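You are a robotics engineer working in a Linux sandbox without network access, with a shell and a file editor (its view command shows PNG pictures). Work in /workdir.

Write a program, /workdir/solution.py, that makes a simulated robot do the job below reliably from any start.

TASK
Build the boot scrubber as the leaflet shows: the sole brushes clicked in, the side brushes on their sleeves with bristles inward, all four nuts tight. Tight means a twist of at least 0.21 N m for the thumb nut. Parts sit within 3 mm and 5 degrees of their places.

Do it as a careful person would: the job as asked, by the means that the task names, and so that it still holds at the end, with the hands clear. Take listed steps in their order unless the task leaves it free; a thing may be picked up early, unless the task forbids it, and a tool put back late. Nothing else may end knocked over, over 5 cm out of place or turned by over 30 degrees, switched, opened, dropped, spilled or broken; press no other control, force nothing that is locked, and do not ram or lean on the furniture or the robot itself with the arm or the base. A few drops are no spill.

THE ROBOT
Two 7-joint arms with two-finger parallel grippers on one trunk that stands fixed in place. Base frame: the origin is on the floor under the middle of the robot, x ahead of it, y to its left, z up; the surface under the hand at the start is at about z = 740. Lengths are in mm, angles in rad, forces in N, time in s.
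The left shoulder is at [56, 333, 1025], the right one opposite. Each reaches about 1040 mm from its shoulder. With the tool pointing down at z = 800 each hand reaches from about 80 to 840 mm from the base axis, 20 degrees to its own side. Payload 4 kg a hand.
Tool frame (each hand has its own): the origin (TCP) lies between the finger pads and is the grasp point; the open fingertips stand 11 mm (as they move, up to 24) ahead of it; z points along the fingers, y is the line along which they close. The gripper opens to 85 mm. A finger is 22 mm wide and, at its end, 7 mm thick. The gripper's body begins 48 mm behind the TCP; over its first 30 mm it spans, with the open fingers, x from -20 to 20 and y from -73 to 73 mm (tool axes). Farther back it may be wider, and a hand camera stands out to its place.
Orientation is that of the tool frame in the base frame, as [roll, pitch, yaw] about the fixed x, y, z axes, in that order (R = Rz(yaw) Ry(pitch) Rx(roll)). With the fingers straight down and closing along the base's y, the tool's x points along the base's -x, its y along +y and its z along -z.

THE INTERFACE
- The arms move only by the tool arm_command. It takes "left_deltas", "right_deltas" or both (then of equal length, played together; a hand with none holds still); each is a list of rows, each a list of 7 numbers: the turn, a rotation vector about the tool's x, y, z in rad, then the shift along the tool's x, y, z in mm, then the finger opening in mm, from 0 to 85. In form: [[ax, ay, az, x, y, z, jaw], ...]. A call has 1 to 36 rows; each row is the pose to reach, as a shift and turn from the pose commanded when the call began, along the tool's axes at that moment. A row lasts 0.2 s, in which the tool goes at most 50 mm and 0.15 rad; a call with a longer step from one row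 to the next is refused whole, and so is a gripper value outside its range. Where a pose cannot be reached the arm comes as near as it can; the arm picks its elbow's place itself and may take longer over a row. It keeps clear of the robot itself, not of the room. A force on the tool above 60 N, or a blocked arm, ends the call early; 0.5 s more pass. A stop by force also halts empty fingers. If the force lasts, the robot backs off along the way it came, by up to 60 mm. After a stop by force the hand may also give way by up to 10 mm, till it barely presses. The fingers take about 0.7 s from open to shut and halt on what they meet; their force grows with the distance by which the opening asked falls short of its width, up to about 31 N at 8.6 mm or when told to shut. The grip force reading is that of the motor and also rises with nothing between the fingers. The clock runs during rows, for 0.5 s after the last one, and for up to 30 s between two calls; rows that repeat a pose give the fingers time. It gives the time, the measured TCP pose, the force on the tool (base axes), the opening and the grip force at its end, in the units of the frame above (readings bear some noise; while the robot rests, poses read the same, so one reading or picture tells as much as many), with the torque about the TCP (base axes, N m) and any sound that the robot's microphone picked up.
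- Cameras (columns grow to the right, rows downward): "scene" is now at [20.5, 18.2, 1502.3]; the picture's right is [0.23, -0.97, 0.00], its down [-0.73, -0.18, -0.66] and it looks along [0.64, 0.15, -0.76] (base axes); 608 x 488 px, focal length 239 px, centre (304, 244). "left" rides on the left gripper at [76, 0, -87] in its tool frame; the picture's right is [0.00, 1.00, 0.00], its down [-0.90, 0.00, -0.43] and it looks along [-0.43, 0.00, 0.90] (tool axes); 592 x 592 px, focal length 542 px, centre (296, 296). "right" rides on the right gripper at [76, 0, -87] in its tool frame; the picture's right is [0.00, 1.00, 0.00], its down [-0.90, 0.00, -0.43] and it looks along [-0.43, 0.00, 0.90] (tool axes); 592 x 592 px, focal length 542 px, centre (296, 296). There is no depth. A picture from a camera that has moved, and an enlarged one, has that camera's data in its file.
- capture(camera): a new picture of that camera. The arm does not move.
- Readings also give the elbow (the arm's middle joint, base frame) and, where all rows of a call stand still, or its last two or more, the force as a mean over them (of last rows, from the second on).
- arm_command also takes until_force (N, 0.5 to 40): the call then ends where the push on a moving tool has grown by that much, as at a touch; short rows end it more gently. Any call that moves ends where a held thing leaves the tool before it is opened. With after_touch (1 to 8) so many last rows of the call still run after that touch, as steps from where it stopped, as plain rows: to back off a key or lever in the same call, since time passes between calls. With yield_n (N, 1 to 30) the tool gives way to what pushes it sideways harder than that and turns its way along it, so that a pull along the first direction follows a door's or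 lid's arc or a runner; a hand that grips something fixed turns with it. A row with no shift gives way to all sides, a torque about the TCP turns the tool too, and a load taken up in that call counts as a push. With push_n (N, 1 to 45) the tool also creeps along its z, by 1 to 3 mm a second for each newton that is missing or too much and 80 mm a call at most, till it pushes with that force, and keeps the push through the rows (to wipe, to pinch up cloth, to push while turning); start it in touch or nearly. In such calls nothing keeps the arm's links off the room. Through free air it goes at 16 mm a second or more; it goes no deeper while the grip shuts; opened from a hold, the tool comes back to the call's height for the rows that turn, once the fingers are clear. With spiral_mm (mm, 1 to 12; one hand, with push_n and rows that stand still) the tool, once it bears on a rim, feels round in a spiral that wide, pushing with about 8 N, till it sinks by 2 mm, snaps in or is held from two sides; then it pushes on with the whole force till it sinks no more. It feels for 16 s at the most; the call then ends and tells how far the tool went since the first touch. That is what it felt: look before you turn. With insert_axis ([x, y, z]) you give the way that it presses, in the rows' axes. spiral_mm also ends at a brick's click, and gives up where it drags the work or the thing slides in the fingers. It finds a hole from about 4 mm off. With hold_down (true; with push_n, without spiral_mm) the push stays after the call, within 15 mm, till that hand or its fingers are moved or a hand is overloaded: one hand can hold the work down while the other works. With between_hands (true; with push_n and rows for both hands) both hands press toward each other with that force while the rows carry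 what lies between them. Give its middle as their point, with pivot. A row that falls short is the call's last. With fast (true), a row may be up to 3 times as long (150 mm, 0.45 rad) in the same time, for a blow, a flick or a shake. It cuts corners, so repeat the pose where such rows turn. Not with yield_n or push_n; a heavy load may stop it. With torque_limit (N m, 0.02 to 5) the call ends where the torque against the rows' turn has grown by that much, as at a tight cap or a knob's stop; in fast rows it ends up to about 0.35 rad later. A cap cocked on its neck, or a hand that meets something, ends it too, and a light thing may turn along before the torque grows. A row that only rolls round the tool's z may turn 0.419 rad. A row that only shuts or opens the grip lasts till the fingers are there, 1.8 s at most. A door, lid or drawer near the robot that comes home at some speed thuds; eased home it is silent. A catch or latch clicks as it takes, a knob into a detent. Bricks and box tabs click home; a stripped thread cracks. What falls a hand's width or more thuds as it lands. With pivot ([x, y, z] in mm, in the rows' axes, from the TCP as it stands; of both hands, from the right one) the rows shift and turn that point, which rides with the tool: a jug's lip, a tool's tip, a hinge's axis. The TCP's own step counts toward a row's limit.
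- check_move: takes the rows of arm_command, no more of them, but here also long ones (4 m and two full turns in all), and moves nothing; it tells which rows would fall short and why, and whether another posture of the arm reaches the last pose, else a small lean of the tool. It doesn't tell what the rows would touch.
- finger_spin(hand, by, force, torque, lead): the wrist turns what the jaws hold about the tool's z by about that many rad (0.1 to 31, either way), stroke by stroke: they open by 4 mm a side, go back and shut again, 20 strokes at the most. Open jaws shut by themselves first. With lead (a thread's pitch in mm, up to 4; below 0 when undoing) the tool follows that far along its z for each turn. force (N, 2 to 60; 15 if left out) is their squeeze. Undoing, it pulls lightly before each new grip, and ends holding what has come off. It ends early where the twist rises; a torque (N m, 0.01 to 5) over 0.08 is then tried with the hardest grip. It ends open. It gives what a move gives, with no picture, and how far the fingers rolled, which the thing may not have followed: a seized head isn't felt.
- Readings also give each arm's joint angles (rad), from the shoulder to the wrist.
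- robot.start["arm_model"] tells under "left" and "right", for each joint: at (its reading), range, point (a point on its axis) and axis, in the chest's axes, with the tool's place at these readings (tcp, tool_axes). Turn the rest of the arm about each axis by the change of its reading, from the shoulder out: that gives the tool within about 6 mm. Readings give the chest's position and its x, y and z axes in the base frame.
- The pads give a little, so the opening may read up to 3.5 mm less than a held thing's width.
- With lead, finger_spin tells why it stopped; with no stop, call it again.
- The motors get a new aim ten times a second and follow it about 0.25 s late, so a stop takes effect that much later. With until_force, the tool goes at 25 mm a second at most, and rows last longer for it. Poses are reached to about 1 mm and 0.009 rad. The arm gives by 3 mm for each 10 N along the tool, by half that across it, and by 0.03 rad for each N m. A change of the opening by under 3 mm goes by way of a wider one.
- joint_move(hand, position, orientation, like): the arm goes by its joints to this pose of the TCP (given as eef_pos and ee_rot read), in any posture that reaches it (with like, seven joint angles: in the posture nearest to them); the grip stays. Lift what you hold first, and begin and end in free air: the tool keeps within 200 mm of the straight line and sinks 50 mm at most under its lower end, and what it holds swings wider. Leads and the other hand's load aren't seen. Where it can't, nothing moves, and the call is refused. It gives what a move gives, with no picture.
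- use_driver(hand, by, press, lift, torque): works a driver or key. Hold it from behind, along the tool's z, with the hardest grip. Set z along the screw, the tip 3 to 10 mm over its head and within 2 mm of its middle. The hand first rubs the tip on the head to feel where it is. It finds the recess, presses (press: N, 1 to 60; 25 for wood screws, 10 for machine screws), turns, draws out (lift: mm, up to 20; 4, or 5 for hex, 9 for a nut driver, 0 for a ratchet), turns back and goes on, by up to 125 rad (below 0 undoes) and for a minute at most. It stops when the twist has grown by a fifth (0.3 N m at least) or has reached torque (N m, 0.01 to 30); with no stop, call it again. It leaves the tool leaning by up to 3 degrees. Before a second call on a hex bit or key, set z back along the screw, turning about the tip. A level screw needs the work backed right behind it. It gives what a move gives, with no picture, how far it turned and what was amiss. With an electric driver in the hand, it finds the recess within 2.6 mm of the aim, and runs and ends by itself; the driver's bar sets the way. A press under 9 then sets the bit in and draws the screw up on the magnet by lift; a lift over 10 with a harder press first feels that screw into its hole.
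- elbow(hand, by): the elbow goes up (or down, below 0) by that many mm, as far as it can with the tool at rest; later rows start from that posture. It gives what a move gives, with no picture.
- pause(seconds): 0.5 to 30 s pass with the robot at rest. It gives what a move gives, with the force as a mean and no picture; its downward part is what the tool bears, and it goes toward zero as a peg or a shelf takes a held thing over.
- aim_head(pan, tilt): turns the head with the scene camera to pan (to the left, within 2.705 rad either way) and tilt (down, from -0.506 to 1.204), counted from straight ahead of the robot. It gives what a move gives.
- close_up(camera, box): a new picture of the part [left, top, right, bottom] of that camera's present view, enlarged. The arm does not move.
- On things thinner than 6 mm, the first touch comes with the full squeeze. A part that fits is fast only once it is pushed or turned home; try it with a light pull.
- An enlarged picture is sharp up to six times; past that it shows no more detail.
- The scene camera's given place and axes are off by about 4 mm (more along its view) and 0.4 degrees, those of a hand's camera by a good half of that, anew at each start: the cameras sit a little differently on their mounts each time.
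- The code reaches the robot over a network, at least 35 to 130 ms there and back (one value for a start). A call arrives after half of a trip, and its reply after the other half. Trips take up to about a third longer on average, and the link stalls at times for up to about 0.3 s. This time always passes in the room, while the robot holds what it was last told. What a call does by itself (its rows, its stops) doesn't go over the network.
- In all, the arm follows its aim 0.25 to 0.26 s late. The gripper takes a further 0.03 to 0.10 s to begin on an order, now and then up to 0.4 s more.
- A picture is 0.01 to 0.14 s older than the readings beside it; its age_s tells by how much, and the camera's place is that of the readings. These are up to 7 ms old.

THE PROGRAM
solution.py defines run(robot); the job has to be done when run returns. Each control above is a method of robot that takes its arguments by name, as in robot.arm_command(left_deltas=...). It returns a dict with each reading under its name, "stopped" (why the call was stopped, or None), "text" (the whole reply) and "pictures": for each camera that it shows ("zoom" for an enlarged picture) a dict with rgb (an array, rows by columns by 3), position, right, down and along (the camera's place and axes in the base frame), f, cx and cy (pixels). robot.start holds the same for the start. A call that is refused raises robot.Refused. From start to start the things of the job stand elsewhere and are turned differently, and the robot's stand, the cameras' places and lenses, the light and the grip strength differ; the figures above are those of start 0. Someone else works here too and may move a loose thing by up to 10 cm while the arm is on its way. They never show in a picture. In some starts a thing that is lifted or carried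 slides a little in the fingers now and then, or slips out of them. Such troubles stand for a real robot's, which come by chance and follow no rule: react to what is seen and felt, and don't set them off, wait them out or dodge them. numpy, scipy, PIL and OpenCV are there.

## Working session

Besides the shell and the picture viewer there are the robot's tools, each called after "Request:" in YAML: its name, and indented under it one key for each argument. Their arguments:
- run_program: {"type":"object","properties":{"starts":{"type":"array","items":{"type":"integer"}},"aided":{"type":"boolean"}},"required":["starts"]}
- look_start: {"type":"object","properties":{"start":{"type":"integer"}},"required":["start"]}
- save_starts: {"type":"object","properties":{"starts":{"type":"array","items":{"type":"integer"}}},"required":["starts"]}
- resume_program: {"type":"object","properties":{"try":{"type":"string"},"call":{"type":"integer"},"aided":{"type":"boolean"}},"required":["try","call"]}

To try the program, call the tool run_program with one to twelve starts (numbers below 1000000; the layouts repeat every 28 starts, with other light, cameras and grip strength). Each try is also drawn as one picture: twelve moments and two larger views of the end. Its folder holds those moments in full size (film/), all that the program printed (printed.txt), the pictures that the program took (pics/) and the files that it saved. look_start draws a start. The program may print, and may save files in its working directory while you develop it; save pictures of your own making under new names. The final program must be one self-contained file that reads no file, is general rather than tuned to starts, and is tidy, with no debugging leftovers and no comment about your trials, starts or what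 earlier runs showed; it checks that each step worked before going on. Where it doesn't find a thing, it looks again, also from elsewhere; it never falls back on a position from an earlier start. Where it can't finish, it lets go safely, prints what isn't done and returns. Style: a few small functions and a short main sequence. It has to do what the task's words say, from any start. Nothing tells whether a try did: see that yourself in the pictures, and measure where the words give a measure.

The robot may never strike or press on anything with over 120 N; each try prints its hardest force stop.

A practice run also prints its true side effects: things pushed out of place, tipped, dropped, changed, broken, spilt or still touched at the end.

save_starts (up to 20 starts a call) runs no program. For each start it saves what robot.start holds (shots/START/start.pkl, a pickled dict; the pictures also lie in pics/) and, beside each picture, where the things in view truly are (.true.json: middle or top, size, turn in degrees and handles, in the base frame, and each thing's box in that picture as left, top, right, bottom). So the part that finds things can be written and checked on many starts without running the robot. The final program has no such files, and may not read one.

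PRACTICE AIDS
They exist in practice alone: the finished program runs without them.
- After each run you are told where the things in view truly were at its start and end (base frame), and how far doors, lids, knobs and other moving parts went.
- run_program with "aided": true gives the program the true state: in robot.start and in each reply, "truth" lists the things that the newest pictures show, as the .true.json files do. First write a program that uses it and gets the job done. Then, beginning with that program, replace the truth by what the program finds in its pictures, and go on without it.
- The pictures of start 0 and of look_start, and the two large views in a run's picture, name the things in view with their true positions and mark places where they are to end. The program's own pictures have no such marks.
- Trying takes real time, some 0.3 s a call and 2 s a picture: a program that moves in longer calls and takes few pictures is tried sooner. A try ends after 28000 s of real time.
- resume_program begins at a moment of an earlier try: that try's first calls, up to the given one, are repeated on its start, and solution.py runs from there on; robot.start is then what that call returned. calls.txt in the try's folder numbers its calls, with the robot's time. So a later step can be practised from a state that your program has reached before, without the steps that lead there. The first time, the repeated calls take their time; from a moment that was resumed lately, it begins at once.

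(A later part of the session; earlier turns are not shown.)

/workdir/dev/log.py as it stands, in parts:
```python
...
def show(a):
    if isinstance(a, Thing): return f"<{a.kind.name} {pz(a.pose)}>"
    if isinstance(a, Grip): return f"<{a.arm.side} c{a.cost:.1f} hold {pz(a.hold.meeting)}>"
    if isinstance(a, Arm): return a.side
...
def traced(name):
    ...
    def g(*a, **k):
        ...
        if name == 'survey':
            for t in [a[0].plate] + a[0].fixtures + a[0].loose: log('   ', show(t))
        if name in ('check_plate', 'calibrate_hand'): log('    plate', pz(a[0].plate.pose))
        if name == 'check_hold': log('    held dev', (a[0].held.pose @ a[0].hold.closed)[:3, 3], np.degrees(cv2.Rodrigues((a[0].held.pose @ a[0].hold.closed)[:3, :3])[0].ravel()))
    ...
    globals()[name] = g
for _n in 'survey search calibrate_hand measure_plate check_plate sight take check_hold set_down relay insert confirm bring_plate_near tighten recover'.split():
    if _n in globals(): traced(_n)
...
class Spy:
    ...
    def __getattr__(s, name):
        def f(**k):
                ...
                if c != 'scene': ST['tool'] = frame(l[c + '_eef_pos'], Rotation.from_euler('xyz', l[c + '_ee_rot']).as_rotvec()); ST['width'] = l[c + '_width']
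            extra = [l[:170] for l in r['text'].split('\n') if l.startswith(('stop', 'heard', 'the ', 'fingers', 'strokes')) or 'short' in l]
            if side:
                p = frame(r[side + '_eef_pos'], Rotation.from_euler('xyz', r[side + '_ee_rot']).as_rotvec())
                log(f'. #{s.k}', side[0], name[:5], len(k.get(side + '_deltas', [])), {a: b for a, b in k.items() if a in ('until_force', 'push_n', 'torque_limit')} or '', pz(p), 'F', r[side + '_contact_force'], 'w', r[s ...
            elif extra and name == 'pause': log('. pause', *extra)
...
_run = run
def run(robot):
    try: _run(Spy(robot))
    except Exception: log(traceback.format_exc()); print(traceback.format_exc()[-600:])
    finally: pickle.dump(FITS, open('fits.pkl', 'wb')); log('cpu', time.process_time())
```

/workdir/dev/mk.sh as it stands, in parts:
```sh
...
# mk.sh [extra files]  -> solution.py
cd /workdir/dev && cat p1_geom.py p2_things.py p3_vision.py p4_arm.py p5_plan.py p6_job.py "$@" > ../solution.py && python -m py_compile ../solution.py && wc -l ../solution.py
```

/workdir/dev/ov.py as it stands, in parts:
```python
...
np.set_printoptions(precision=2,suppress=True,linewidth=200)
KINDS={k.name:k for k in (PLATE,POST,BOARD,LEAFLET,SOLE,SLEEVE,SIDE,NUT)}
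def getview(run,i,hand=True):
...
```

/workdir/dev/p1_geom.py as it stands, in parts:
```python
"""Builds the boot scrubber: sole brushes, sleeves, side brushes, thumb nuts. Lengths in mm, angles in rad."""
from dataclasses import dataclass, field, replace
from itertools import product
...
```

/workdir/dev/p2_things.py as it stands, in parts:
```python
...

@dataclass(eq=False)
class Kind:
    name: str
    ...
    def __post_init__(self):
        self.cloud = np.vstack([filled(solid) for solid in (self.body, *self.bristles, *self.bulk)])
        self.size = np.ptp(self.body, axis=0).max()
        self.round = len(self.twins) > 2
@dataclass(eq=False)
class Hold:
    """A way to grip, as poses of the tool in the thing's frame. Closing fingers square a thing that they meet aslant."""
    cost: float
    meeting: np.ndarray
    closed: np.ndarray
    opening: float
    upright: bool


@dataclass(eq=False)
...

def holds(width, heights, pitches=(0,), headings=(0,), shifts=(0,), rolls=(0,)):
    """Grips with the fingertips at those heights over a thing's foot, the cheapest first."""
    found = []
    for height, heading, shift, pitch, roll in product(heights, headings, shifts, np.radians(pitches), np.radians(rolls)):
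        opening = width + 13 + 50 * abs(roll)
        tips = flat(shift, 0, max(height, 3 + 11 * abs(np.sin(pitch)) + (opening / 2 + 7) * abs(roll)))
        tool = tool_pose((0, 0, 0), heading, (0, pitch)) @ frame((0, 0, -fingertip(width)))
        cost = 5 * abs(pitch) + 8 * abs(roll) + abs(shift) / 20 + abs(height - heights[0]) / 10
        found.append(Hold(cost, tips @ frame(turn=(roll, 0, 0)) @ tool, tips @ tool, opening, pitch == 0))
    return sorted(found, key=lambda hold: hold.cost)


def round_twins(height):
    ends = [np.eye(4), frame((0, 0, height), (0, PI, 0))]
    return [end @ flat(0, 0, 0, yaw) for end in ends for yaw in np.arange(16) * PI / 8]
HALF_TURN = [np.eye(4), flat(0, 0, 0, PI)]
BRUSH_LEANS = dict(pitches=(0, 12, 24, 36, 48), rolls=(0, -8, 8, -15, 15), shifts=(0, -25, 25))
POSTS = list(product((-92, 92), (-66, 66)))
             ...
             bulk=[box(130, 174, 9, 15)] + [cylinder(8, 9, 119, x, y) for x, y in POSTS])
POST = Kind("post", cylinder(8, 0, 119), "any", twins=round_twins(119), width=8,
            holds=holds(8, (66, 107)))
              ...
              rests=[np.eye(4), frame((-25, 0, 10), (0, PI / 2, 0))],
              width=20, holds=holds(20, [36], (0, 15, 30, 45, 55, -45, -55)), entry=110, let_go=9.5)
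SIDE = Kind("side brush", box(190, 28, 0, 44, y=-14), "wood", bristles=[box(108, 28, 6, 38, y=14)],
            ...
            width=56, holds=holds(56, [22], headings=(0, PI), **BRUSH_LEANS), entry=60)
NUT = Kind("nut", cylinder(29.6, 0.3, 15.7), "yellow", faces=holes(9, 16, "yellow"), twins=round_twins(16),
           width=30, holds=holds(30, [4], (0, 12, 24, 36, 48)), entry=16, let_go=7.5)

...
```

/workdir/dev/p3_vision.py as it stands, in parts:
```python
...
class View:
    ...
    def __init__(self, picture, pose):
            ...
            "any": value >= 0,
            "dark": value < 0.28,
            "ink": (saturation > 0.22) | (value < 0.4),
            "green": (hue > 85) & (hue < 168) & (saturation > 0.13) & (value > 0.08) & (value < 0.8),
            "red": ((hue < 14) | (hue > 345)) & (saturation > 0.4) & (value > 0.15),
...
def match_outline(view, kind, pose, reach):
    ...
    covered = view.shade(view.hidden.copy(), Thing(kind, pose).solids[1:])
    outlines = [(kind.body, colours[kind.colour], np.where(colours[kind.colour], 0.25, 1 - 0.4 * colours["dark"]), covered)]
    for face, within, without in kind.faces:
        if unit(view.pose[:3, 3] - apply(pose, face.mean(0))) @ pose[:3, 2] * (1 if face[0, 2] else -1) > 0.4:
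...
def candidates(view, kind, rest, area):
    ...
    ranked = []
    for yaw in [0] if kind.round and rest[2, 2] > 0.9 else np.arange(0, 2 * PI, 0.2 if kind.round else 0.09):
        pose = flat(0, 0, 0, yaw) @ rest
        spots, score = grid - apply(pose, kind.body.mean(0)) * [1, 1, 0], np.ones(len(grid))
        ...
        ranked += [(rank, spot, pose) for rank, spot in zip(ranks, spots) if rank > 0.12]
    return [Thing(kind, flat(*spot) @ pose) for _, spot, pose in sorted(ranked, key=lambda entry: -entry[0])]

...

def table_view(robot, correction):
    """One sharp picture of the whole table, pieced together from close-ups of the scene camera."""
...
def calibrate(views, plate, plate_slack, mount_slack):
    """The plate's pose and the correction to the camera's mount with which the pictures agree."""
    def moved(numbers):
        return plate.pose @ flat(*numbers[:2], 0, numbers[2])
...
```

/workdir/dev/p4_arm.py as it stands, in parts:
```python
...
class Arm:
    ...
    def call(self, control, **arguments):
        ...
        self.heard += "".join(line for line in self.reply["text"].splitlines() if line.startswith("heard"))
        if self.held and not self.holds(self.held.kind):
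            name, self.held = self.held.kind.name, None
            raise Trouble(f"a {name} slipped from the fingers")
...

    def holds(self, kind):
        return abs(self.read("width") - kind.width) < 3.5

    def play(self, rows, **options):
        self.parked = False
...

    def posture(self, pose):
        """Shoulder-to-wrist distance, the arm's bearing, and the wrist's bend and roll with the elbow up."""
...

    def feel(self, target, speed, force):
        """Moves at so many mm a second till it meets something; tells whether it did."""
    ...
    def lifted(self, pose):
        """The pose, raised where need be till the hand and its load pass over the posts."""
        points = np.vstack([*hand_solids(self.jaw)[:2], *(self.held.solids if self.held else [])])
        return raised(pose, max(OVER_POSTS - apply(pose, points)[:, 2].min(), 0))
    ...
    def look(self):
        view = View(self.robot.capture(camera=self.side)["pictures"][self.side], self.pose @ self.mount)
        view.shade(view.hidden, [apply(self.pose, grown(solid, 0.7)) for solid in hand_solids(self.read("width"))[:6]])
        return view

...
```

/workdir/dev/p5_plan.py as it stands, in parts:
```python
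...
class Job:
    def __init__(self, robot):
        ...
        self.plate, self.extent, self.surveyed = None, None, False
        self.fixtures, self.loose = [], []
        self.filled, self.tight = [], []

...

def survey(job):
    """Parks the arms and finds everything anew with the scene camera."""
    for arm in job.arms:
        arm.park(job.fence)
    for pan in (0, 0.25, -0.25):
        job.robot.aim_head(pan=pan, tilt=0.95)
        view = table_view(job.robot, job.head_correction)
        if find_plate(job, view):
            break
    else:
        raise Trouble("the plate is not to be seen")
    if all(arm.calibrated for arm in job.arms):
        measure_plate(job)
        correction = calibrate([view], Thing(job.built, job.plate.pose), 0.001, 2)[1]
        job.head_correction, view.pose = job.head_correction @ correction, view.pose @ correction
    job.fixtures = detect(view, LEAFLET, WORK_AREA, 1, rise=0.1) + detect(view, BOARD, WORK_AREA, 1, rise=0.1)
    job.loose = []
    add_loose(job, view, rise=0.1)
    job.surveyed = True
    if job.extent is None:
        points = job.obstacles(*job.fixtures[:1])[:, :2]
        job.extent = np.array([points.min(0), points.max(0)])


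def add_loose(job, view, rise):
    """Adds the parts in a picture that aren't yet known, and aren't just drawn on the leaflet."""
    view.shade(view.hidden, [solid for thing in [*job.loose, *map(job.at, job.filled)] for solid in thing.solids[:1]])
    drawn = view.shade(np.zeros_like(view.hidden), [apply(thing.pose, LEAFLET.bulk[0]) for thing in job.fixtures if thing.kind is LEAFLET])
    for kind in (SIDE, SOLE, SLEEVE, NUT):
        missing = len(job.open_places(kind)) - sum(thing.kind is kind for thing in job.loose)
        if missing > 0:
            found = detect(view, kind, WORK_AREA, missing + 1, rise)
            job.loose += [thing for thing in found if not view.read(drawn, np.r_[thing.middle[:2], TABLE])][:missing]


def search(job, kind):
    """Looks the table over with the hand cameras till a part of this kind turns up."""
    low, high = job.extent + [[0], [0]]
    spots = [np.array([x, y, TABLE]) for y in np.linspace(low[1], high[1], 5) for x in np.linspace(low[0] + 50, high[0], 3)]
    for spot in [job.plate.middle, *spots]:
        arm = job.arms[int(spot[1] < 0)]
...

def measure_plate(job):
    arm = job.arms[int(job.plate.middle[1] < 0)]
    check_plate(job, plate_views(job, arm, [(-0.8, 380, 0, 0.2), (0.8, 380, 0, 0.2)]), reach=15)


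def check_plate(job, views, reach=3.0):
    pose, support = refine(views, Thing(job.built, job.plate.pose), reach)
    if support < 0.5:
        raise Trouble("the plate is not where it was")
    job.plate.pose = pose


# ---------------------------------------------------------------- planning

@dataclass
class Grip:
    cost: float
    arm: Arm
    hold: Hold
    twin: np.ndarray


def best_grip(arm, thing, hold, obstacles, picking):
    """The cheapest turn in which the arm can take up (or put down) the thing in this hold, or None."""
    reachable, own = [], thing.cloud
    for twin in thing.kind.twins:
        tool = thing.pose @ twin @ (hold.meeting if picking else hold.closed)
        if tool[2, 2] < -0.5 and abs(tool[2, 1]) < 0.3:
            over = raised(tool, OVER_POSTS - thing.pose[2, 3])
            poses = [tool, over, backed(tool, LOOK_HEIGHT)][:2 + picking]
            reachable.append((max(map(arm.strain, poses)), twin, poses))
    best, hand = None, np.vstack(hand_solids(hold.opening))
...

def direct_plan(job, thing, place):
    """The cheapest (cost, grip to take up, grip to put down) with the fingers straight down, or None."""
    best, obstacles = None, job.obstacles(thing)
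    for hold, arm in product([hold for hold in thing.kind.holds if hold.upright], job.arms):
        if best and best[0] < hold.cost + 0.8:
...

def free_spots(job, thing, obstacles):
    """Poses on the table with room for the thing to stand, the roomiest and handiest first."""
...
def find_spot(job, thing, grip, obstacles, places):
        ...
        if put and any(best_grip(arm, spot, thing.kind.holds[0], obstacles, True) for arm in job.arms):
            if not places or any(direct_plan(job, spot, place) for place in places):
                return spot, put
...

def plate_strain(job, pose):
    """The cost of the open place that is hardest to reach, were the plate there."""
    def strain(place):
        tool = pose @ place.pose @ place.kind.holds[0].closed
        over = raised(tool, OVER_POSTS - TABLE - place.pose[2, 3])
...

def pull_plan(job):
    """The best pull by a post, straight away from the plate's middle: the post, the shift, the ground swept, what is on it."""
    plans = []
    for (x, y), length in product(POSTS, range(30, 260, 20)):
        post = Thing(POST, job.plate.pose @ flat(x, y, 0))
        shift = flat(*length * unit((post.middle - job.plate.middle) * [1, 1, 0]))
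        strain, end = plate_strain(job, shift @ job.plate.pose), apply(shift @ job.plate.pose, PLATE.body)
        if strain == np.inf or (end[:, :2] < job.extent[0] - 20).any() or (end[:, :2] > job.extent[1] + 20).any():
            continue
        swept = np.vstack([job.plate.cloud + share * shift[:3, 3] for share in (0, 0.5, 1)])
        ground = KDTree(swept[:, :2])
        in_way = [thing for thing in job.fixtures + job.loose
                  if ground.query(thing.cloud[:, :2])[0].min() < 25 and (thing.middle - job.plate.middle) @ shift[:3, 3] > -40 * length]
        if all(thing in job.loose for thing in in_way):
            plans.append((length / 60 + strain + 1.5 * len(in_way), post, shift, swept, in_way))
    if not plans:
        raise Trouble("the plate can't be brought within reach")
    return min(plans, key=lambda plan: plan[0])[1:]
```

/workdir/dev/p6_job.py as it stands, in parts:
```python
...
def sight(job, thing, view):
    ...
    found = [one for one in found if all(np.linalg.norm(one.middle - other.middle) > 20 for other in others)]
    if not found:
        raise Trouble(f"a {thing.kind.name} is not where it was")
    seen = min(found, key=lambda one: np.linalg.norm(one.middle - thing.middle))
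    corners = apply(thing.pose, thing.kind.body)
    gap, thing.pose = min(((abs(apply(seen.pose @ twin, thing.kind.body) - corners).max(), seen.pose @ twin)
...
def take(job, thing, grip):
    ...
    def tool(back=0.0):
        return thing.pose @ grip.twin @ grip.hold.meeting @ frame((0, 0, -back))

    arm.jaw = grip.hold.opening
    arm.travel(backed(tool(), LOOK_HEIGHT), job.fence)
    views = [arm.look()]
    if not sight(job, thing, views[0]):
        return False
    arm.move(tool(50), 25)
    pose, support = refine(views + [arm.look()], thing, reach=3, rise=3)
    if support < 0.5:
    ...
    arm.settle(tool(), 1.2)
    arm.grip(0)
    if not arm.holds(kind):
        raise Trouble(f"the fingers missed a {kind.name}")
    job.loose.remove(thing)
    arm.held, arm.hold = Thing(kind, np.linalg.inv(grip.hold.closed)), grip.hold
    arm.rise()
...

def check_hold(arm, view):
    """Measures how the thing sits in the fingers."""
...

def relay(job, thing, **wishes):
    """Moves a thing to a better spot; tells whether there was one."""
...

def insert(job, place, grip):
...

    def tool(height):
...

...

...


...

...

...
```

View /workdir/pics/map.png

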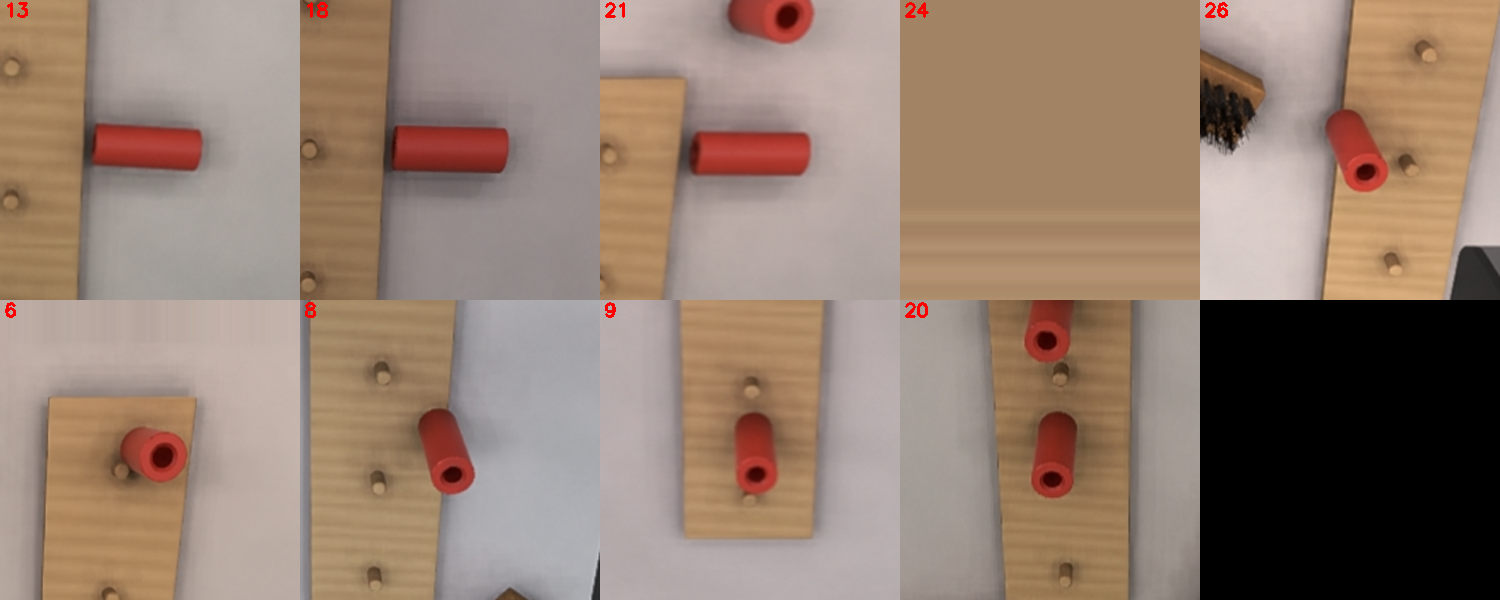

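```bash
cd /workdir && python - <<'EOF'
def sub(p,pairs):
    p='/workdir/dev/'+p; s=open(p).read()
    for a,b in pairs:
        if isinstance(a,tuple):
            i=s.index(a[0]); j=s.index(a[1],i) if a[1] else len(s); s=s[:i]+b+s[j:]
        else:
            assert a in s,(p,a); s=s.replace(a,b)
    open(p,'w').write(s)
open('/workdir/dev/sub.py','w').write('''def sub(p,pairs):
    p='/workdir/dev/'+p; s=open(p).read()
    for a,b in pairs:
        if isinstance(a,tuple):
            i=s.index(a[0]); j=s.index(a[1],i) if a[1] else len(s); s=s[:i]+b+s[j:]
        else:
            assert a in s,(p,a); s=s.replace(a,b)
    open(p,'w').write(s)
''')
sub('p2_things.py',[
(('class Hold:','@dataclass(eq=False)\nclass Thing'),'''class Hold:
    """A way to grip a thing."""
    cost: float
    tool: np.ndarray    # in the thing's frame
    opening: float
    upright: bool


'''),
(('def holds(','def round_twins'),'''def holds(width, heights, pitches=(0,), headings=(0,), shifts=(0,), rolls=(0,)):
    """Grips with the fingertips at those heights over a thing's foot, the cheapest first."""
    found = []
    for height, heading, shift, pitch, roll in product(heights, headings, shifts, np.radians(pitches), np.radians(rolls)):
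        opening = width * np.cos(roll) + 45 * abs(np.sin(roll)) + 13
        lowest = 3 + 11 * abs(np.sin(pitch)) + (opening / 2 + 7) * abs(np.sin(roll))
        tool = (frame((shift, 0, max(height, lowest)), (roll, 0, 0)) @ tool_pose((0, 0, 0), heading, (0, pitch))
                @ frame((0, 0, -fingertip(width))))
        cost = 5 * abs(pitch) + 10 * abs(roll) + abs(shift) / 20 + abs(height - heights[0]) / 10
        found.append(Hold(cost, tool, opening, pitch == roll == 0))
    return sorted(found, key=lambda hold: hold.cost)


'''),
('rolls=(0, -8, 8, -15, 15)','rolls=(0, -8, 8, -16, 16, -24, 24)'),
('''NUT = Kind("nut", cylinder(29.6, 0.3, 15.7), "yellow", faces=holes(9, 16, "yellow"), twins=round_twins(16),
''','''NUT = Kind("nut", cylinder(29.4, 4.5, 15.8), "yellow", bulk=[cylinder(16, 0, 4.5)], twins=round_twins(16)[:16],
           faces=[(cylinder(29.2, 16, 16), "yellow", "any"), *holes(9, 16, "yellow")],
'''),
])
sub('p3_vision.py',[
('''            "dark": value < 0.28,
''','''            "dark": value < 0.28,
            "pale": (saturation < 0.2) & (value > 0.55),
'''),
('''    outlines = [(kind.body, colours[kind.colour], np.where(colours[kind.colour], 0.25, 1 - 0.4 * colours["dark"]), covered)]
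''','''    rim = colours["wood" if kind is NUT else kind.colour]
    outlines = [(kind.body, rim, np.where(rim, 0.25, 1 - 0.4 * colours["dark"]), covered)]
'''),
('''    for yaw in [0] if kind.round and rest[2, 2] > 0.9 else np.arange(0, 2 * PI, 0.2 if kind.round else 0.09):
''','''    turn = 0.01 if kind.round and rest[2, 2] > 0.9 else PI if len(kind.twins) > 1 else 2 * PI
    for yaw in np.arange(0, turn, 0.2 if kind.round else 0.09):
'''),
(('    return [Thing(kind, flat(*spot) @ pose) for _, spot','def table_view'),'''    return np.array([flat(*spot) @ pose for _, spot, pose in sorted(ranked, key=lambda entry: -entry[0])]).reshape(-1, 4, 4)


def detect(view, kind, area, count, rise):
    """Up to so many things of a kind in a picture, the surest first."""
    fits, marks = [], np.c_[kind.body[::len(kind.body) // 4], np.ones(4)].T
    for rest in kind.rests:
        poses = candidates(view, kind, rest, area)
        for _ in range(count + 4):
            if len(poses):
                fits.append(refine([view], Thing(kind, poses[0]), rise=rise))
                taken = view.shade(view.hidden.copy(), [apply(fits[-1][0], kind.body)] * int(fits[-1][1] > 0.85))
                unlike = abs((poses - poses[0]) @ marks).max(axis=(1, 2)) > 12 + kind.size / 12
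                poses = poses[unlike & (view.read(taken, (poses @ marks.mean(1))[:, :3], 1) == 0)]
    found, taken = [], view.hidden.copy()
    for pose, support in sorted(fits, key=lambda fit: -fit[1]):
        thing = Thing(kind, pose)
        if support > 0.62 and not view.read(taken, thing.middle, 1):
            found.append(thing)
            view.shade(taken, thing.solids[:1])
    return found[:count]


def table_extent(view, points):
    """Two corners of the stretch of table on which the points lie, carried on to its sides."""
    extent = np.array([points.min(0), points.max(0)])[:, :2]
    for corner, step in zip(extent, (-10, 10)):
        line = np.c_[corner[0] * 0 + extent[0, 0] + np.arange(100, 450, 10), np.zeros(35), np.full(35, TABLE)]
        while view.read(view.colours["pale"], line + [0, corner[1] + 3 * step, 0]).mean() > 0.3:
            corner[1] += step
    return extent


'''),
('corner[0] * 0 + ',''),
])
sub('p4_arm.py',[
('''        if self.held and not self.holds(self.held.kind):
''','''        if self.held and self.read("width") < self.held.kind.width - 8:
'''),
(('    def holds(self, kind):','    def play'),''),
('''    def posture(self, pose):''','''    def seize(self, kind, hold):
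        self.grip(0)
        if not kind.width - 3.5 < self.read("width") < hold.opening - 7:
            raise Trouble(f"the fingers missed a {kind.name}")

    def posture(self, pose):'''),
(('    def feel(self','    def move'),'''    def feel(self, target, speed, force, **options):
        """Moves at so many mm a second till it meets something; tells whether it did."""
        return bool(self.follow(self.line(target, speed / 5), until_force=force, **options))

'''),
('*hand_solids(self.jaw)[:2], ','*hand_solids(self.jaw), '),
('''        view.shade(view.hidden, [apply(self.pose, grown(solid, 0.7)) for solid in hand_solids(self.read("width"))[:6]])
''','''        view.shade(view.hidden, [apply(self.pose, grown(solid, 0.7)) for solid in hand_solids(self.read("width"))[:6]])
'''),
])
sub('p5_plan.py',[
('''        self.fixtures, self.loose = [], []
''','''        self.fixtures, self.loose, self.refuted = [], [], []
'''),
(('def survey(job):','def search'),'''def survey(job):
    """Parks the arms and finds everything anew with the scene camera."""
    for arm in job.arms:
        arm.park(job.fence)
    for pan in (0, 0.25, -0.25):
        job.robot.aim_head(pan=pan, tilt=0.95)
        view = table_view(job.robot, job.head_correction)
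        if find_plate(job, view):
            break
    else:
        raise Trouble("the plate is not to be seen")
    if all(arm.calibrated for arm in job.arms) and not any(arm.held for arm in job.arms):
        measure_plate(job)
        correction = calibrate([view], Thing(job.built, job.plate.pose), 0.001, 2)[1]
        job.head_correction, view.pose = job.head_correction @ correction, view.pose @ correction
    job.fixtures = detect(view, LEAFLET, WORK_AREA, 1, rise=0.1) + detect(view, BOARD, WORK_AREA, 1, rise=0.1)
    job.loose = []
    view.shade(view.hidden, [thing.solids[0] for thing in job.refuted])
    add_loose(job, view, rise=0.1)
    if job.extent is None:
        job.extent = table_extent(view, job.obstacles())
    job.surveyed = True


def add_loose(job, view, rise):
    """Adds the parts in a picture that aren't yet known, and aren't just drawn on the leaflet."""
    view.shade(view.hidden, [thing.solids[0] for thing in [*job.loose, *map(job.at, job.filled)]])
    drawn = view.shade(np.zeros_like(view.hidden), [apply(thing.pose, LEAFLET.bulk[0]) for thing in job.fixtures if thing.kind is LEAFLET])
    known = job.loose + job.filled + [arm.held for arm in job.arms if arm.held]
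    for kind in (SIDE, SOLE, SLEEVE, NUT):
        missing = sum(place.kind is kind for place in PLACES) - sum(thing.kind is kind for thing in known)
        if missing > 0:
            found = detect(view, kind, WORK_AREA, missing + 1, rise)
            job.loose += [thing for thing in found if not view.read(drawn, np.r_[thing.middle[:2], TABLE])][:missing]


'''),
('''    low, high = job.extent + [[0], [0]]
    spots = [np.array([x, y, TABLE]) for y in np.linspace(low[1], high[1], 5) for x in np.linspace(low[0] + 50, high[0], 3)]
''','''    low, high = job.extent + [[50, 100], [-150, -100]]
    spots = [np.array([x, y, TABLE]) for y in np.linspace(low[1], high[1], 5) for x in np.linspace(low[0], high[0], 3)]
'''),
(('def measure_plate','# ---------------------------------------------------------------- planning'),'''def measure_plate(job):
    """Measures where the plate is, and notes parts that have slid from the fingers onto their posts."""
    arm = job.arms[int(job.plate.middle[1] < 0)]
    views = plate_views(job, arm, [(-1.2, 380, 0, 0.2), (1.2, 380, 0, 0.2)])
    pose, support = refine(views, Thing(job.built, job.plate.pose), reach=15)
    if support < 0.5:
        raise Trouble("the plate is not where it was")
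    job.plate.pose = pose
    for kind in {place.kind for place in job.open_places()[:1]} - {SOLE}:
        job.filled += [place for place in job.open_places(kind) if any(seated(job, place, view) for view in views)]


def seated(job, place, view):
    """The part in that place as the picture shows it, or None. A nut may still be high on its post."""
    expected = job.at(place, NUT.let_go * (place.kind is NUT and place not in job.tight))
    view = copy(view)
    view.hidden = view.shade(view.hidden.copy(), [apply(job.plate.pose, cylinder(9, 59, 119, x, y))
                                                  for x, y in POSTS if place.kind is SLEEVE])
    pose, support = refine([view], expected, reach=3, rise=2)
    return Thing(place.kind, pose) if support > 0.6 and distance(pose, expected.pose) < 4.5 else None


def check_plate(job, view):
    """Makes sure that the plate has not been moved. One picture corrects its pose only in part."""
    pose, support = refine([view], Thing(job.built, job.plate.pose), reach=3)
    if support < 0.5 or abs(apply(pose, PLATE.body) - job.plate.solids[0]).max() > 2.5:
        raise Trouble("the plate is not where it was")
    job.plate.pose[:2, 3] += (pose - job.plate.pose)[:2, 3] / 5


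'''),
('(hold.meeting if picking else hold.closed)','hold.tool'),
('abs(tool[2, 1]) < 0.3','abs(tool[2, 1]) < abs(hold.tool[2, 1]) + 0.15'),
('holds[0].closed','holds[0].tool'),
])
sub('p1_geom.py',[('from dataclasses','from copy import copy\nfrom dataclasses')])
s=open('dev/p6_job.py').read().replace('hold.meeting','hold.tool').replace('hold.closed','hold.tool'); open('dev/p6_job.py','w').write(s)
sub('p6_job.py',[
('''    if not found:
        raise Trouble(f"a {thing.kind.name} is not where it was")
''','''    if not found:
        job.refuted.append(thing)
        raise Trouble(f"a {thing.kind.name} is not where it was")
'''),
('''    arm.grip(0)
    if not arm.holds(kind):
        raise Trouble(f"the fingers missed a {kind.name}")
''','''    arm.seize(kind, grip.hold)
'''),
(('def check_hold','def relay('),'''def check_hold(arm):
    """Measures how the thing sits in the fingers; tells whether it could."""
    def place(numbers, _):
        return arm.pose @ frame(numbers[:3], numbers[3:]) @ arm.held.pose

    view = arm.look()
    for reach in (3, 12):
        numbers, support = fit_outline([view], arm.held.kind, place, np.array([1, .2, 1, .003, .015, .003]) * reach / 3, reach)
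        if support > 0.7:
            arm.held.pose = frame(numbers[:3], numbers[3:]) @ arm.held.pose
            return True
    return False


def let_go(arm):
    arm.grip(arm.hold.opening)
    arm.rise()


def set_down(job, spot, grip):
    arm = grip.arm

    def tool(height):
        return raised(spot.pose @ grip.twin @ grip.hold.tool, height)

    arm.travel(tool(0), job.fence)
    arm.move(tool(45), 20)
    arm.feel(tool(6), 25, 6) or arm.feel(tool(-12), 6, 3)
    let_go(arm)
    job.loose.append(spot)


'''),
(('def insert(','def bring_plate_near'),'''def insert(job, place, grip):
    """Brings the held part down on its place. It is let go only once it is there."""
    arm, kind = grip.arm, place.kind

    def tool(height):
        return job.at(place, height).pose @ grip.twin @ np.linalg.inv(arm.held.pose)

    def height():
        return (arm.pose @ arm.held.pose)[2, 3] - tool(0)[2, 3] - (tool(0)[:3, :3] @ arm.held.pose[:3, 3])[2]

    def lower(to, speed, force):
        return height() > to + 1 and arm.feel(raised(arm.pose, to - height()), speed, force, yield_n=2)

    def there():
        return "snap" in arm.heard if kind is SOLE else height() < kind.let_go + 2.5

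    arm.travel(tool(0), job.fence)
    arm.heard = ""
    for _ in range(3):
        arm.move(tool(kind.entry + 14), 25)
        if not check_hold(arm):
            raise Trouble(f"a {kind.name} has shifted too far in the fingers")
        arm.settle(tool(kind.entry + 4), 0.8)
        for _ in range(2):
            lower(max(kind.entry - 10, kind.let_go - 3), 6, 7) or lower(kind.let_go + 5, 25, 9) or lower(kind.let_go - 3, 6, 7)
            if not there():
                arm.play([np.zeros(6)] * 3, push_n=10 if kind is SOLE else 6, spiral_mm=4)
            if there():
                return let_go(arm)
    raise Trouble(f"a {kind.name} would not go into its place")


def confirm(job, place, arm):
    """Looks that a part sits in its place, and returns it."""
    tool = arm.viewpoint(job.at(place).middle, heading_and_lean(arm.pose)[0], 250, job.obstacles())
    if tool is not None:
        arm.travel(tool, job.fence)
    view = arm.look()
    part = seated(job, place, view)
    if part is None:
        raise Trouble(f"a {place.kind.name} is not in its place")
    if place not in job.filled:
        job.filled.append(place)
    check_plate(job, view)
    return part


'''),
('''    arm.jaw = 40
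    arm.travel(backed(tool, LOOK_HEIGHT), job.fence)
    check_plate(job, [arm.look()])
    if not arm.feel(tool, 25, 8):
        arm.grip(0)
    if not arm.holds(POST):
        raise Trouble("the fingers missed the post")
''','''    arm.jaw = grip.hold.opening
    arm.travel(backed(tool, LOOK_HEIGHT), job.fence)
    check_plate(job, arm.look())
    if arm.feel(tool, 25, 8):
        raise Trouble("the fingers met something on their way to a post")
    arm.seize(POST, grip.hold)
'''),
('    arm.grip(40)\n','    arm.grip(grip.hold.opening)\n'),
(('def recover','def run('),'''def recover(job):
    """Looks at the whole table anew and frees the hands."""
    for arm in job.arms:
        if arm.jaw == 0 and not arm.held:
            arm.grip(min(arm.read("width") + 13, 85))
    survey(job)
    for arm in job.arms:
        if arm.held:
            thing = Thing(arm.held.kind, arm.pose @ arm.held.pose)
            found = find_spot(job, thing, Grip(0, arm, arm.hold, np.eye(4)), job.obstacles(), ())
            if not found:
                raise Trouble(f"there is no room to put a {thing.kind.name} down")
            set_down(job, *found)
            survey(job)


def persist(job, finished, step, *arguments):
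    """Repeats a step till its aim is reached, looking at the whole table anew after any trouble."""
    troubles = 0
    for _ in range(60):
        try:
            if finished():
                return
            step(job, *arguments) if job.surveyed else recover(job)
        except Trouble as trouble:
            print("trouble:", trouble)
            troubles, job.surveyed = troubles + 1, False
            if troubles > 4:
                raise
    raise Trouble("the job is not getting on")


'''),
])
sub('log.py',[('a.hold.meeting','a.hold.tool'),('hold.closed','hold.tool'),
("'survey search calibrate_hand measure_plate check_plate sight take check_hold set_down relay insert confirm bring_plate_near tighten recover'","'survey search calibrate_hand measure_plate check_plate take check_hold set_down relay insert confirm bring_plate_near tighten'"),
("('check_plate', 'calibrate_hand')","('measure_plate', 'calibrate_hand')"),
("+ a[0].loose: log('   ', show(t))","+ a[0].loose: log('   ', show(t))\n            log('extent', a[0].extent.ravel(), 'filled', len(a[0].filled))"),
("('until_force', 'push_n', 'torque_limit')","('until_force', 'push_n')"),
("extra = [l[:170] for","extra = [l.replace('the force on the tool changed by as much as was asked','force').split('; the commanded')[0][:170] for"),
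])
sub('tp.py',[("np.radians(t['yaw'])*(not k.round or t['tilt']>0))","np.radians(t['yaw']+t['tilt'])*(not k.round or t['tilt']>0))\n        if t['tilt']: p[2,3]=740"),
("g.hold.meeting","g.hold.tool"),
("    P=job.obstacles(*job.fixtures)[:,:2]; job.extent=np.array([P.min(0),P.max(0)])\n","""    pic=r.start['pictures']['scene']; v=View(pic,camera_pose(pic))
    job.fixtures+=detect(v,BOARD,((300,200),(700,650)),1,.1)
    job.extent=table_extent(v,job.obstacles()); job.nb=len(job.fixtures)
"""),
("print(s,f'{time.time()-t:.0f}s',","print(s,f'{time.time()-t:.0f}s',job.nb,job.extent[:,1],"),
])
EOF
cat > dev/notight.py <<'EOF'
def tighten(job, place): job.tight.append(place)
EOF
dev/mk.sh log.py notight.py; (python dev/tp.py $(seq 0 13) > /tmp/a.txt 2>&1 & python dev/tp.py $(seq 14 27) > /tmp/b.txt 2>&1; wait); cat /tmp/a.txt /tmp/b.txt | sed 's/\. */ /g; s/\[ */[/g; s/ \]/]/g'
```

```text
1192 ../solution.py
0 2s 1 [-549 707] L:so L:so L[-8 0]->sole[501 311] L:so L:sl L:sl L:sl L[0 15]->slee[566 301] L:sl R:si R:si R:nu L:nu L:nu L:nu
1 2s 1 [-703 550] L:so R:so L[8 0]->sole[578 157] L:so R:sl L:sl R[0 30]->slee[568 121] R:sl L[0 30]->slee[568 121] L:sl R:si R[16 -0]->side[488 -533] R:si R:nu R:nu R:nu R[0 12]->nut[558 -313] R:nu
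2 3s 2 [-703 545] R:so L:so L:so L:sl R:sl L:sl L->slee[557 72] R:sl R:si R[8 0]->side[702 -408] R:si R:nu R:nu R:nu R[0 12]->nut[647 -188] R:nu
3 2s 2 [-724 538] L:so L:so L[16 0]->sole[440 136] R:so L:sl R:sl L:sl L[0 15]->slee[555 151] R:sl R:si R:si R:nu R:nu R[0 24]->nut[595 -284] R:nu R[0 12]->nut[445 -209] L:nu
4 0s 1 [-646 599] TROUBLE the plate can't be brought within reach
5 8s 1 [-559 697] L:so L:so L[0 12]->sole[570 326] L:so L:sl L:sl L:sl L[0 15]->slee[560 316] L:sl R:si TROUBLE no hand can get at a side brush
6 3s 2 [-557 686] L->sole[489 603] PULL[-21 21] L:so L:so L:so L:sl L:sl L:sl L:sl R:si L:si R:nu R:nu R->nut[569 -117] L:nu R->nut[569 -92] L:nu
7 2s 1 [-639 599] R:so L:so L:so L:sl L:sl L:sl R[0 15]->slee[556 186] L:sl R:si L:si R:nu R:nu R[0 12]->nut[696 -49] R:nu R[0 12]->nut[571 -249] R:nu
8 2s 1 [-684 564] L:so L:so L[-16 0]->sole[516 101] R:so L:sl L:sl L->slee[556 66] R:sl L->slee[556 91] R:sl R:si R[8 0]->side[551 -489] R:si R:nu R:nu R[0 12]->nut[571 -344] R:nu R[0 12]->nut[571 56] R:nu
9 2s 1 [-602 658] L:so L:so R:so L:sl L:sl L:sl L:sl R:si R:si R:nu R:nu R:nu L[0 12]->nut[504 -187] L:nu
10 2s 1 [-565 696] L:so L:so L[16 0]->sole[723 295] L:so L:sl L:sl L:sl L:sl R:si R:si R:nu R[0 12]->nut[553 -150] R:nu R[0 12]->nut[553 -150] R:nu R[0 12]->nut[528 -175] L:nu
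11 2s 1 [-761 489] L:so R:so L:so L:sl R:sl R:sl L[0 15]->slee[563 114] R:sl R:si R[-8 12]->side[708 -466] R:si R:nu R:nu R:nu R[0 36]->nut[628 -346] R:nu
12 2s 1 [-606 655] PULL[-8 29] L:so L:so L:so L:sl L:sl R:sl L:sl L:si R->side[439 -186] L:si R:nu R:nu R[0 12]->nut[533 -141] L:nu R[0 12]->nut[533 -166] L:nu
13 1s 2 [-541 710] L:so L:so L:so L:sl L:sl L:sl L[0 55]->slee[571 284] L:sl L:si R:si R:nu R:nu R[0 12]->nut[611 -151] R:nu R[0 12]->nut[686 -26] R:nu
14 2s 1 [-718 543] L:so L:so L:so L:sl L:sl L[0 15]->slee[569 107] L:sl L[0 30]->slee[569 107] R:sl R:si R[16 -0]->side[439 -348] R:si R:nu R:nu R:nu R[0 12]->nut[659 -228] R:nu
15 2s 1 [-627 645] L:so L:so L:so L:sl L:sl L:sl L->slee[442 222] R:sl R:si R[8 0]->side[712 -432] R:si R:nu R:nu R[0 24]->nut[557 -187] R:nu R[0 12]->nut[507 -187] L:nu
16 2s 1 [-761 486] L:so L:so R[0 12]->sole[716 -501] R:so L:sl R:sl L:sl L[0 15]->slee[481 114] R:sl R:si R:si R:nu R:nu R:nu
17 2s 1 [-597 657] L:so L:so L[8 12]->sole[568 263] L:so L:sl L:sl L:sl L:sl R:si R:si R:nu R:nu R:nu R->nut[523 -182] L:nu
18 1s 1 [-709 539] L:so R:so L[-16 0]->sole[708 151] L:so L:sl R:sl L:sl L[0 45]->slee[523 166] R:sl R:si R:si R:nu R:nu R:nu R[0 12]->nut[563 131] L:nu
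19 1s 1 [-709 545] R->nut[691 -420] TROUBLE way
20 2s 2 [-709 539] L:so L:so L:so L:sl L:sl L:sl L->slee[526 166] R:sl R:si R:si R:nu R:nu R[0 24]->nut[566 -244] R:nu R[0 12]->nut[566 -244] R:nu
21 2s 1 [-606 652] L:so L:so R[-16 0]->sole[738 -321] R:so L:sl L:sl L:sl L[0 45]->slee[428 243] R:sl R:si R:si R:nu L:nu R:nu R[0 24]->nut[518 -191] L:nu
22 2s 1 [-633 601] R->side[518 -538] R->nut[738 -293] PULL[-128 -79] L:so L:so L[8 0]->sole[533 527] L:so L:sl L:sl L->slee[498 192] R:sl L->slee[598 92] R:sl R:si R:si R:nu R:nu R:nu R[0 12]->nut[563 -293] R:nu
23 2s 1 [-720 535] L:so L:so R:so R:sl L:sl L:sl L->slee[549 155] R:sl R:si R:si R:nu R:nu R:nu R[0 12]->nut[564 145] L:nu
24 3s 2 [-598 654] L:so R:so L:so L:sl L:sl R:sl L[0 45]->slee[485 202] R:sl R:si R:si L:nu R:nu R:nu R->nut[425 -133] L:nu
25 3s 2 [-558 700] L->sole[551 627] PULL[-90 -4] L:so L:so L:so L:sl L:sl L:sl L:sl R:si R:si R:nu R:nu R:nu R[0 12]->nut[506 -143] L:nu
26 2s 1 [-695 548] R->side[700 -600] R->sole[515 -585] PULL[-103 -109] R:so R:so L:so R:sl L:sl L->slee[555 130] R:sl TROUBLE no hand can get at a sleeve
27 1s 1 [-564 692] L:so L:so R:so L:sl L:sl L[0 15]->slee[558 261] L:sl R[0 15]->slee[558 261] L:sl R:si R:si R:nu R:nu L[0 12]->nut[723 126] L:nu R[0 12]->nut[548 -199] R:nu
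```

```bash
cd /workdir && cat > /tmp/ed.py <<'EOF'
exec(open('/workdir/dev/sub.py').read())
sub('p2_things.py',[
(('POST = Kind(','BOARD = '),'''FRAME = Kind("frame", box(127, 39, 9, 15), "green", twins=HALF_TURN, width=39, holds=holds(39, [11], (0, 12, 24)))
'''),
('''holds=holds(20, [36], (0, 15, 30, 45, 55, -45, -55)), entry=110, let_go=9.5)''','''entry=110, let_go=9.5,
              holds=holds(20, [36], (0, 15, 30)) + holds(20, (30, 22), (45, 55, -45, -55)) + holds(20, [25], [90], shifts=[-6]))'''),
('''        self.size = np.ptp''','''        self.footprint = self.cloud[np.unique((self.cloud / 12).round(), axis=0, return_index=True)[1]]
        self.size = np.ptp'''),
])
sub('p5_plan.py',[
(('def free_spots','def plate_strain'),'''def free_spots(job, thing, rest, obstacles):
    """Poses on the table with room for the thing to rest so, the roomiest and handiest first."""
    (low, high), near, found = job.extent, KDTree(obstacles[:, :2]), []
    grid = np.mgrid[low[0]:min(high[0], job.fence + 30, 740):25, low[1]:high[1]:25].reshape(2, -1).T
    for yaw in [0] if thing.kind.round and rest[2, 2] > 0.9 else np.arange(12) * PI / 6:
        points = grid[:, None] + apply(flat(0, 0, 0, yaw) @ rest, thing.kind.footprint)[:, :2]
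        room = near.query(points, distance_upper_bound=80)[0].min(1) * ((points > low) & (points < high)).all(axis=(1, 2))
        cost = 300 / room.clip(1, 80) + np.hypot(grid[:, 0] - 560, grid[:, 1] - thing.middle[1] / 2) / 200
        found += [(cost[k], flat(*grid[k], TABLE, yaw) @ rest) for k in np.flatnonzero(room > 24)]
    return [Thing(thing.kind, pose) for _, pose in sorted(found, key=lambda entry: entry[0])]


def find_spot(job, spots, arm, hold, places=()):
    """The first spot at which the arm can put a thing down so that it can go on, to one of the places if any are given."""
    obstacles = job.obstacles(*[thing for thing in job.loose if thing is job.in_hand])
    for spot in spots[:400]:
        put = best_grip(arm, spot, hold, obstacles, False)
        upright = spot.pose[2, 2] > 0.9
        onward = [other for other in spot.kind.holds if (other.upright if upright else other.tool[2, 2] < -0.5)]
        if put and any(best_grip(taker, spot, other, obstacles, True) for other, taker in product(onward, job.arms)):
            if not (places and upright) or any(direct_plan(job, spot, place) for place in places):
                return spot, put
    return None


def relay_plan(job, thing, places=(), keep_free=()):
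    """A grip that takes the thing up in any hold, a better spot for it and the grip there, or None."""
    obstacles, picks = job.obstacles(thing), []
    for hold, arm in product(thing.kind.holds, job.arms):
        if len(picks) < 8 and (pick := best_grip(arm, thing, hold, obstacles, True)):
            picks.append(pick)
    for rest in thing.kind.rests if picks else ():
        spots = free_spots(job, thing, rest, np.vstack([obstacles, *keep_free]))
        for pick in sorted(picks, key=lambda pick: pick.cost + pick.hold.cost):
            if found := find_spot(job, spots, pick.arm, pick.hold, obstacles, places):
                return pick, *found
    return None


'''),
('''def find_spot(job, spots, arm, hold, places=()):''','''def find_spot(job, spots, arm, hold, obstacles, places=()):'''),
('''    obstacles = job.obstacles(*[thing for thing in job.loose if thing is job.in_hand])
''',''),
('''any(direct_plan(job, spot, place) for place in places)''','''any(direct_plan(job, spot, place, obstacles) for place in places)'''),
('''def direct_plan(job, thing, place):''','''def direct_plan(job, thing, place, obstacles):'''),
('''    best, obstacles = None, job.obstacles(thing)
''','''    best = None
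'''),
(('def pull_plan',None),'''def pull_plan(job):
    """The best shift that brings the plate within reach, and the parts that are in its way."""
    def in_way(thing):
        gaps = [(abs(apply(np.linalg.inv(flat(*share * shift) @ job.plate.pose), thing.cloud))[:, :2] - PLATE.body.max(0)[:2]).max(1).min()
                for share in np.linspace(0, 1, 5)]
        return min(gaps) < min(gaps[0] - 1, 14)

    plans = []
    for shift in np.mgrid[-240:1:16, -240:241:16, :1].reshape(3, -1).T:
        end = Thing(PLATE, flat(*shift) @ job.plate.pose)
        strain, outline = plate_strain(job, end.pose), end.solids[0][:, :2]
        if strain < np.inf and ((outline > job.extent[0]) & (outline < job.extent[1])).all() and not any(map(in_way, job.fixtures)):
            things = list(filter(in_way, job.loose))
            plans.append((np.linalg.norm(shift) / 60 + strain + len(things), flat(*shift), things))
    if not plans:
        raise Trouble("the plate can't be brought within reach")
    return min(plans, key=lambda plan: plan[0])[1:]
'''),
])
sub('p6_job.py',[
(('def bring_plate_near','def advance'),'''def bring_plate_near(job):
    """One step toward having the plate within reach: clears its way, or draws it by its middle frame."""
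    shift, in_way = pull_plan(job)
    if in_way:
        swept = [job.plate.cloud + share * shift[:3, 3] for share in (0.5, 1, 1.2)]
        if not any(relay(job, thing, keep_free=swept) for thing in in_way):
            raise Trouble("the plate's way can't be cleared")
        return
    handle = job.at(PLACES[1]) if PLACES[1] in job.filled else Thing(FRAME, job.plate.pose)
    posts = np.vstack([apply(job.plate.pose, filled(post)) for post in PLATE.bulk[1:]])
    obstacles = np.vstack([posts, *[thing.cloud for thing in job.loose + job.fixtures]])
    grips = [grip for hold, arm in product(handle.kind.holds, job.arms) if (grip := best_grip(arm, handle, hold, obstacles, True))
             and arm.strain(shift @ handle.pose @ grip.twin @ hold.tool) < np.inf]
    if not grips:
        raise Trouble("no hand can draw the plate")
    grip = min(grips, key=lambda grip: grip.cost + grip.hold.cost)
    arm, tool = job.use(grip.arm), handle.pose @ grip.twin @ grip.hold.tool
    arm.jaw, job.surveyed = grip.hold.opening, False
    arm.travel(backed(tool, LOOK_HEIGHT), job.fence)
    check_plate(job, arm.look())
    if arm.feel(tool, 25, 8):
        raise Trouble("the fingers met something on their way to the plate")
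    arm.settle(tool)
    arm.seize(handle.kind, grip.hold)
    arm.feel(shift @ arm.pose, 25, 30)
    arm.grip(grip.hold.opening)
    arm.rise()


'''),
('if (plan := direct_plan(job, thing, place))]','\n             if (plan := direct_plan(job, thing, place, job.obstacles(thing)))]'),
('product(things, places) \n','product(things, places)\n'),
('''            found = find_spot(job, thing, Grip(0, arm, arm.hold, np.eye(4)), job.obstacles(), ())
''','''            spots = [spot for rest in thing.kind.rests for spot in free_spots(job, thing, rest, job.obstacles())[:200]]
            found = find_spot(job, spots, arm, arm.hold, job.obstacles())
'''),
])
sub('tp.py',[("post,shift,swept,in_way=pull_plan(job)","shift,in_way=pull_plan(job); swept=[job.plate.cloud + share * shift[:3, 3] for share in (0.5, 1, 1.2)]"),("keep_free=[swept]","keep_free=swept")])
sub('ov.py',[("PLATE,POST,","PLATE,")])
EOF
python /tmp/ed.py; cat > dev/tpa.sh <<'EOF'
#!/bin/sh
cd /workdir; (python dev/tp.py $(seq 0 13) > /tmp/a.txt 2>&1 & python dev/tp.py $(seq 14 27) > /tmp/b.txt 2>&1; wait); cat /tmp/a.txt /tmp/b.txt | sed 's/\. */ /g; s/\[ */[/g; s/ \]/]/g; s/ [LR]:[a-z][a-z]/./g' > /tmp/plans.txt
EOF
chmod +x dev/tpa.sh; dev/tpa.sh; grep "PULL\|TROUBLE\|Error\|File\|^5 \|45\]\|55\]" /tmp/plans.txt; cut -d' ' -f2 /tmp/plans.txt | tr '\n' ' '
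```

```text
2 3s 2 [-703 545]...... L->slee[557 72].. R[8 0]->side[682 -378].... R[0 12]->nut[632 -128].
4 9s 1 [-646 599] L->sole[713 529] L->sole[538 554] PULL[-64 80].. L[-8 24]->sole[713 529].... L[0 15]->slee[488 -71].. R->side[538 -196].. R[0 24]->nut[563 -146]. R[0 12]->nut[563 -121]. R[0 12]->nut[513 -196].
5 4s 1 [-559 697].. L[0 12]->sole[535 316].... L[0 15]->slee[560 316].. R[-16 0]->side[485 -209]... R->nut[485 -184]. R->nut[560 -109].
6 7s 2 [-557 686] PULL[-64 16]............ R->nut[554 -107].
12 6s 1 [-606 655] PULL[-48 32]........ R->side[469 -181]... R[0 12]->nut[519 -156]. R[0 12]->nut[519 -156].
13 1s 2 [-541 710]...... L[0 55]->slee[571 259]..... R[0 12]->nut[571 -166]. R[0 12]->nut[571 -166].
15 2s 1 [-627 645]...... L->slee[442 223].. R[8 0]->side[542 -202]... R[0 24]->nut[567 -177]. R[0 12]->nut[517 -177].
18 2s 1 [-709 539].. L[-16 0]->sole[548 141].... L[0 45]->slee[523 166]...... R[0 12]->nut[548 141].
19 6s 1 [-709 545] PULL[-32 16].. L[8 0]->sole[576 116]... L->slee[551 141]. R[0 30]->slee[551 141].... R[0 12]->nut[551 -309]. R[0 24]->nut[551 141]. R[0 12]->nut[551 141].
21 3s 1 [-606 652].. R[-16 0]->sole[353 94].... L[0 45]->slee[453 219]...... R[0 24]->nut[503 -206].
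22 15s 1 [-633 601] L->side[548 517] L->nut[498 -208] PULL[-144 16].. L[8 0]->sole[523 242].... L->slee[498 192]...... R[0 12]->nut[498 -208].
23 2s 1 [-720 535]...... L->slee[549 155]...... R[0 12]->nut[549 155].
24 3s 2 [-598 654]...... L[0 45]->slee[485 202]...... R->nut[410 -98].
25 6s 2 [-558 700] PULL[-80 32]............ R[0 12]->nut[516 -133].
26 7s 1 [-695 548] R->sole[705 -570] PULL[-112 -48]..... L->slee[555 130]. L[0 90]->slee[530 180] R[0 45]->slee[555 80]..... R[0 24]->nut[555 -345].
RuntimeWarning: 2s 3s 3s 2s 9s 4s 7s 2s 4s 2s 3s 4s 6s 1s RuntimeWarning: 2s 2s 2s 2s 2s 6s 1s 3s 15s 2s 3s 6s 7s 1s 
```

```bash
cd /workdir && python - <<'EOF'
exec(open('/workdir/dev/sub.py').read())
sub('p5_plan.py',[("room = near.query(points, distance_upper_bound=80)[0].min(1) * (","room = near.query(points, distance_upper_bound=80)[0].min(1).clip(1, 80) * ("),
("300 / room.clip(1, 80)","300 / (room + 1)")])
sub('log.py',[("def run(robot):\n    try:","def print(*a): log('PRINT', *a)\ndef run(robot):\n    try:"),("log(traceback.format_exc()); print(","log(traceback.format_exc()); builtins.print(")])
EOF
cat > dev/sum.sh <<'EOF'
#!/bin/sh
# sum.sh NNN : one block per start
for d in /workdir/runs/$1_start*; do echo "== $(basename $d) $(tail -1 $d/log.txt | cut -c1-20) ins $(grep -c '> insert' $d/log.txt) rel $(grep -c '> set_down' $d/log.txt) spiral $(grep -c push_n $d/log.txt) $(grep -o 'heard: [a-z]*' $d/log.txt | sort | uniq -c | tr -s ' \n' ' ')"; grep "PRINT\|Error\|File" $d/log.txt | sed 's/ *PRINT//; s/trouble: //' | cut -c1-110; done
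EOF
chmod +x dev/sum.sh; dev/mk.sh log.py notight.py
```

```text
1203 ../solution.py
```

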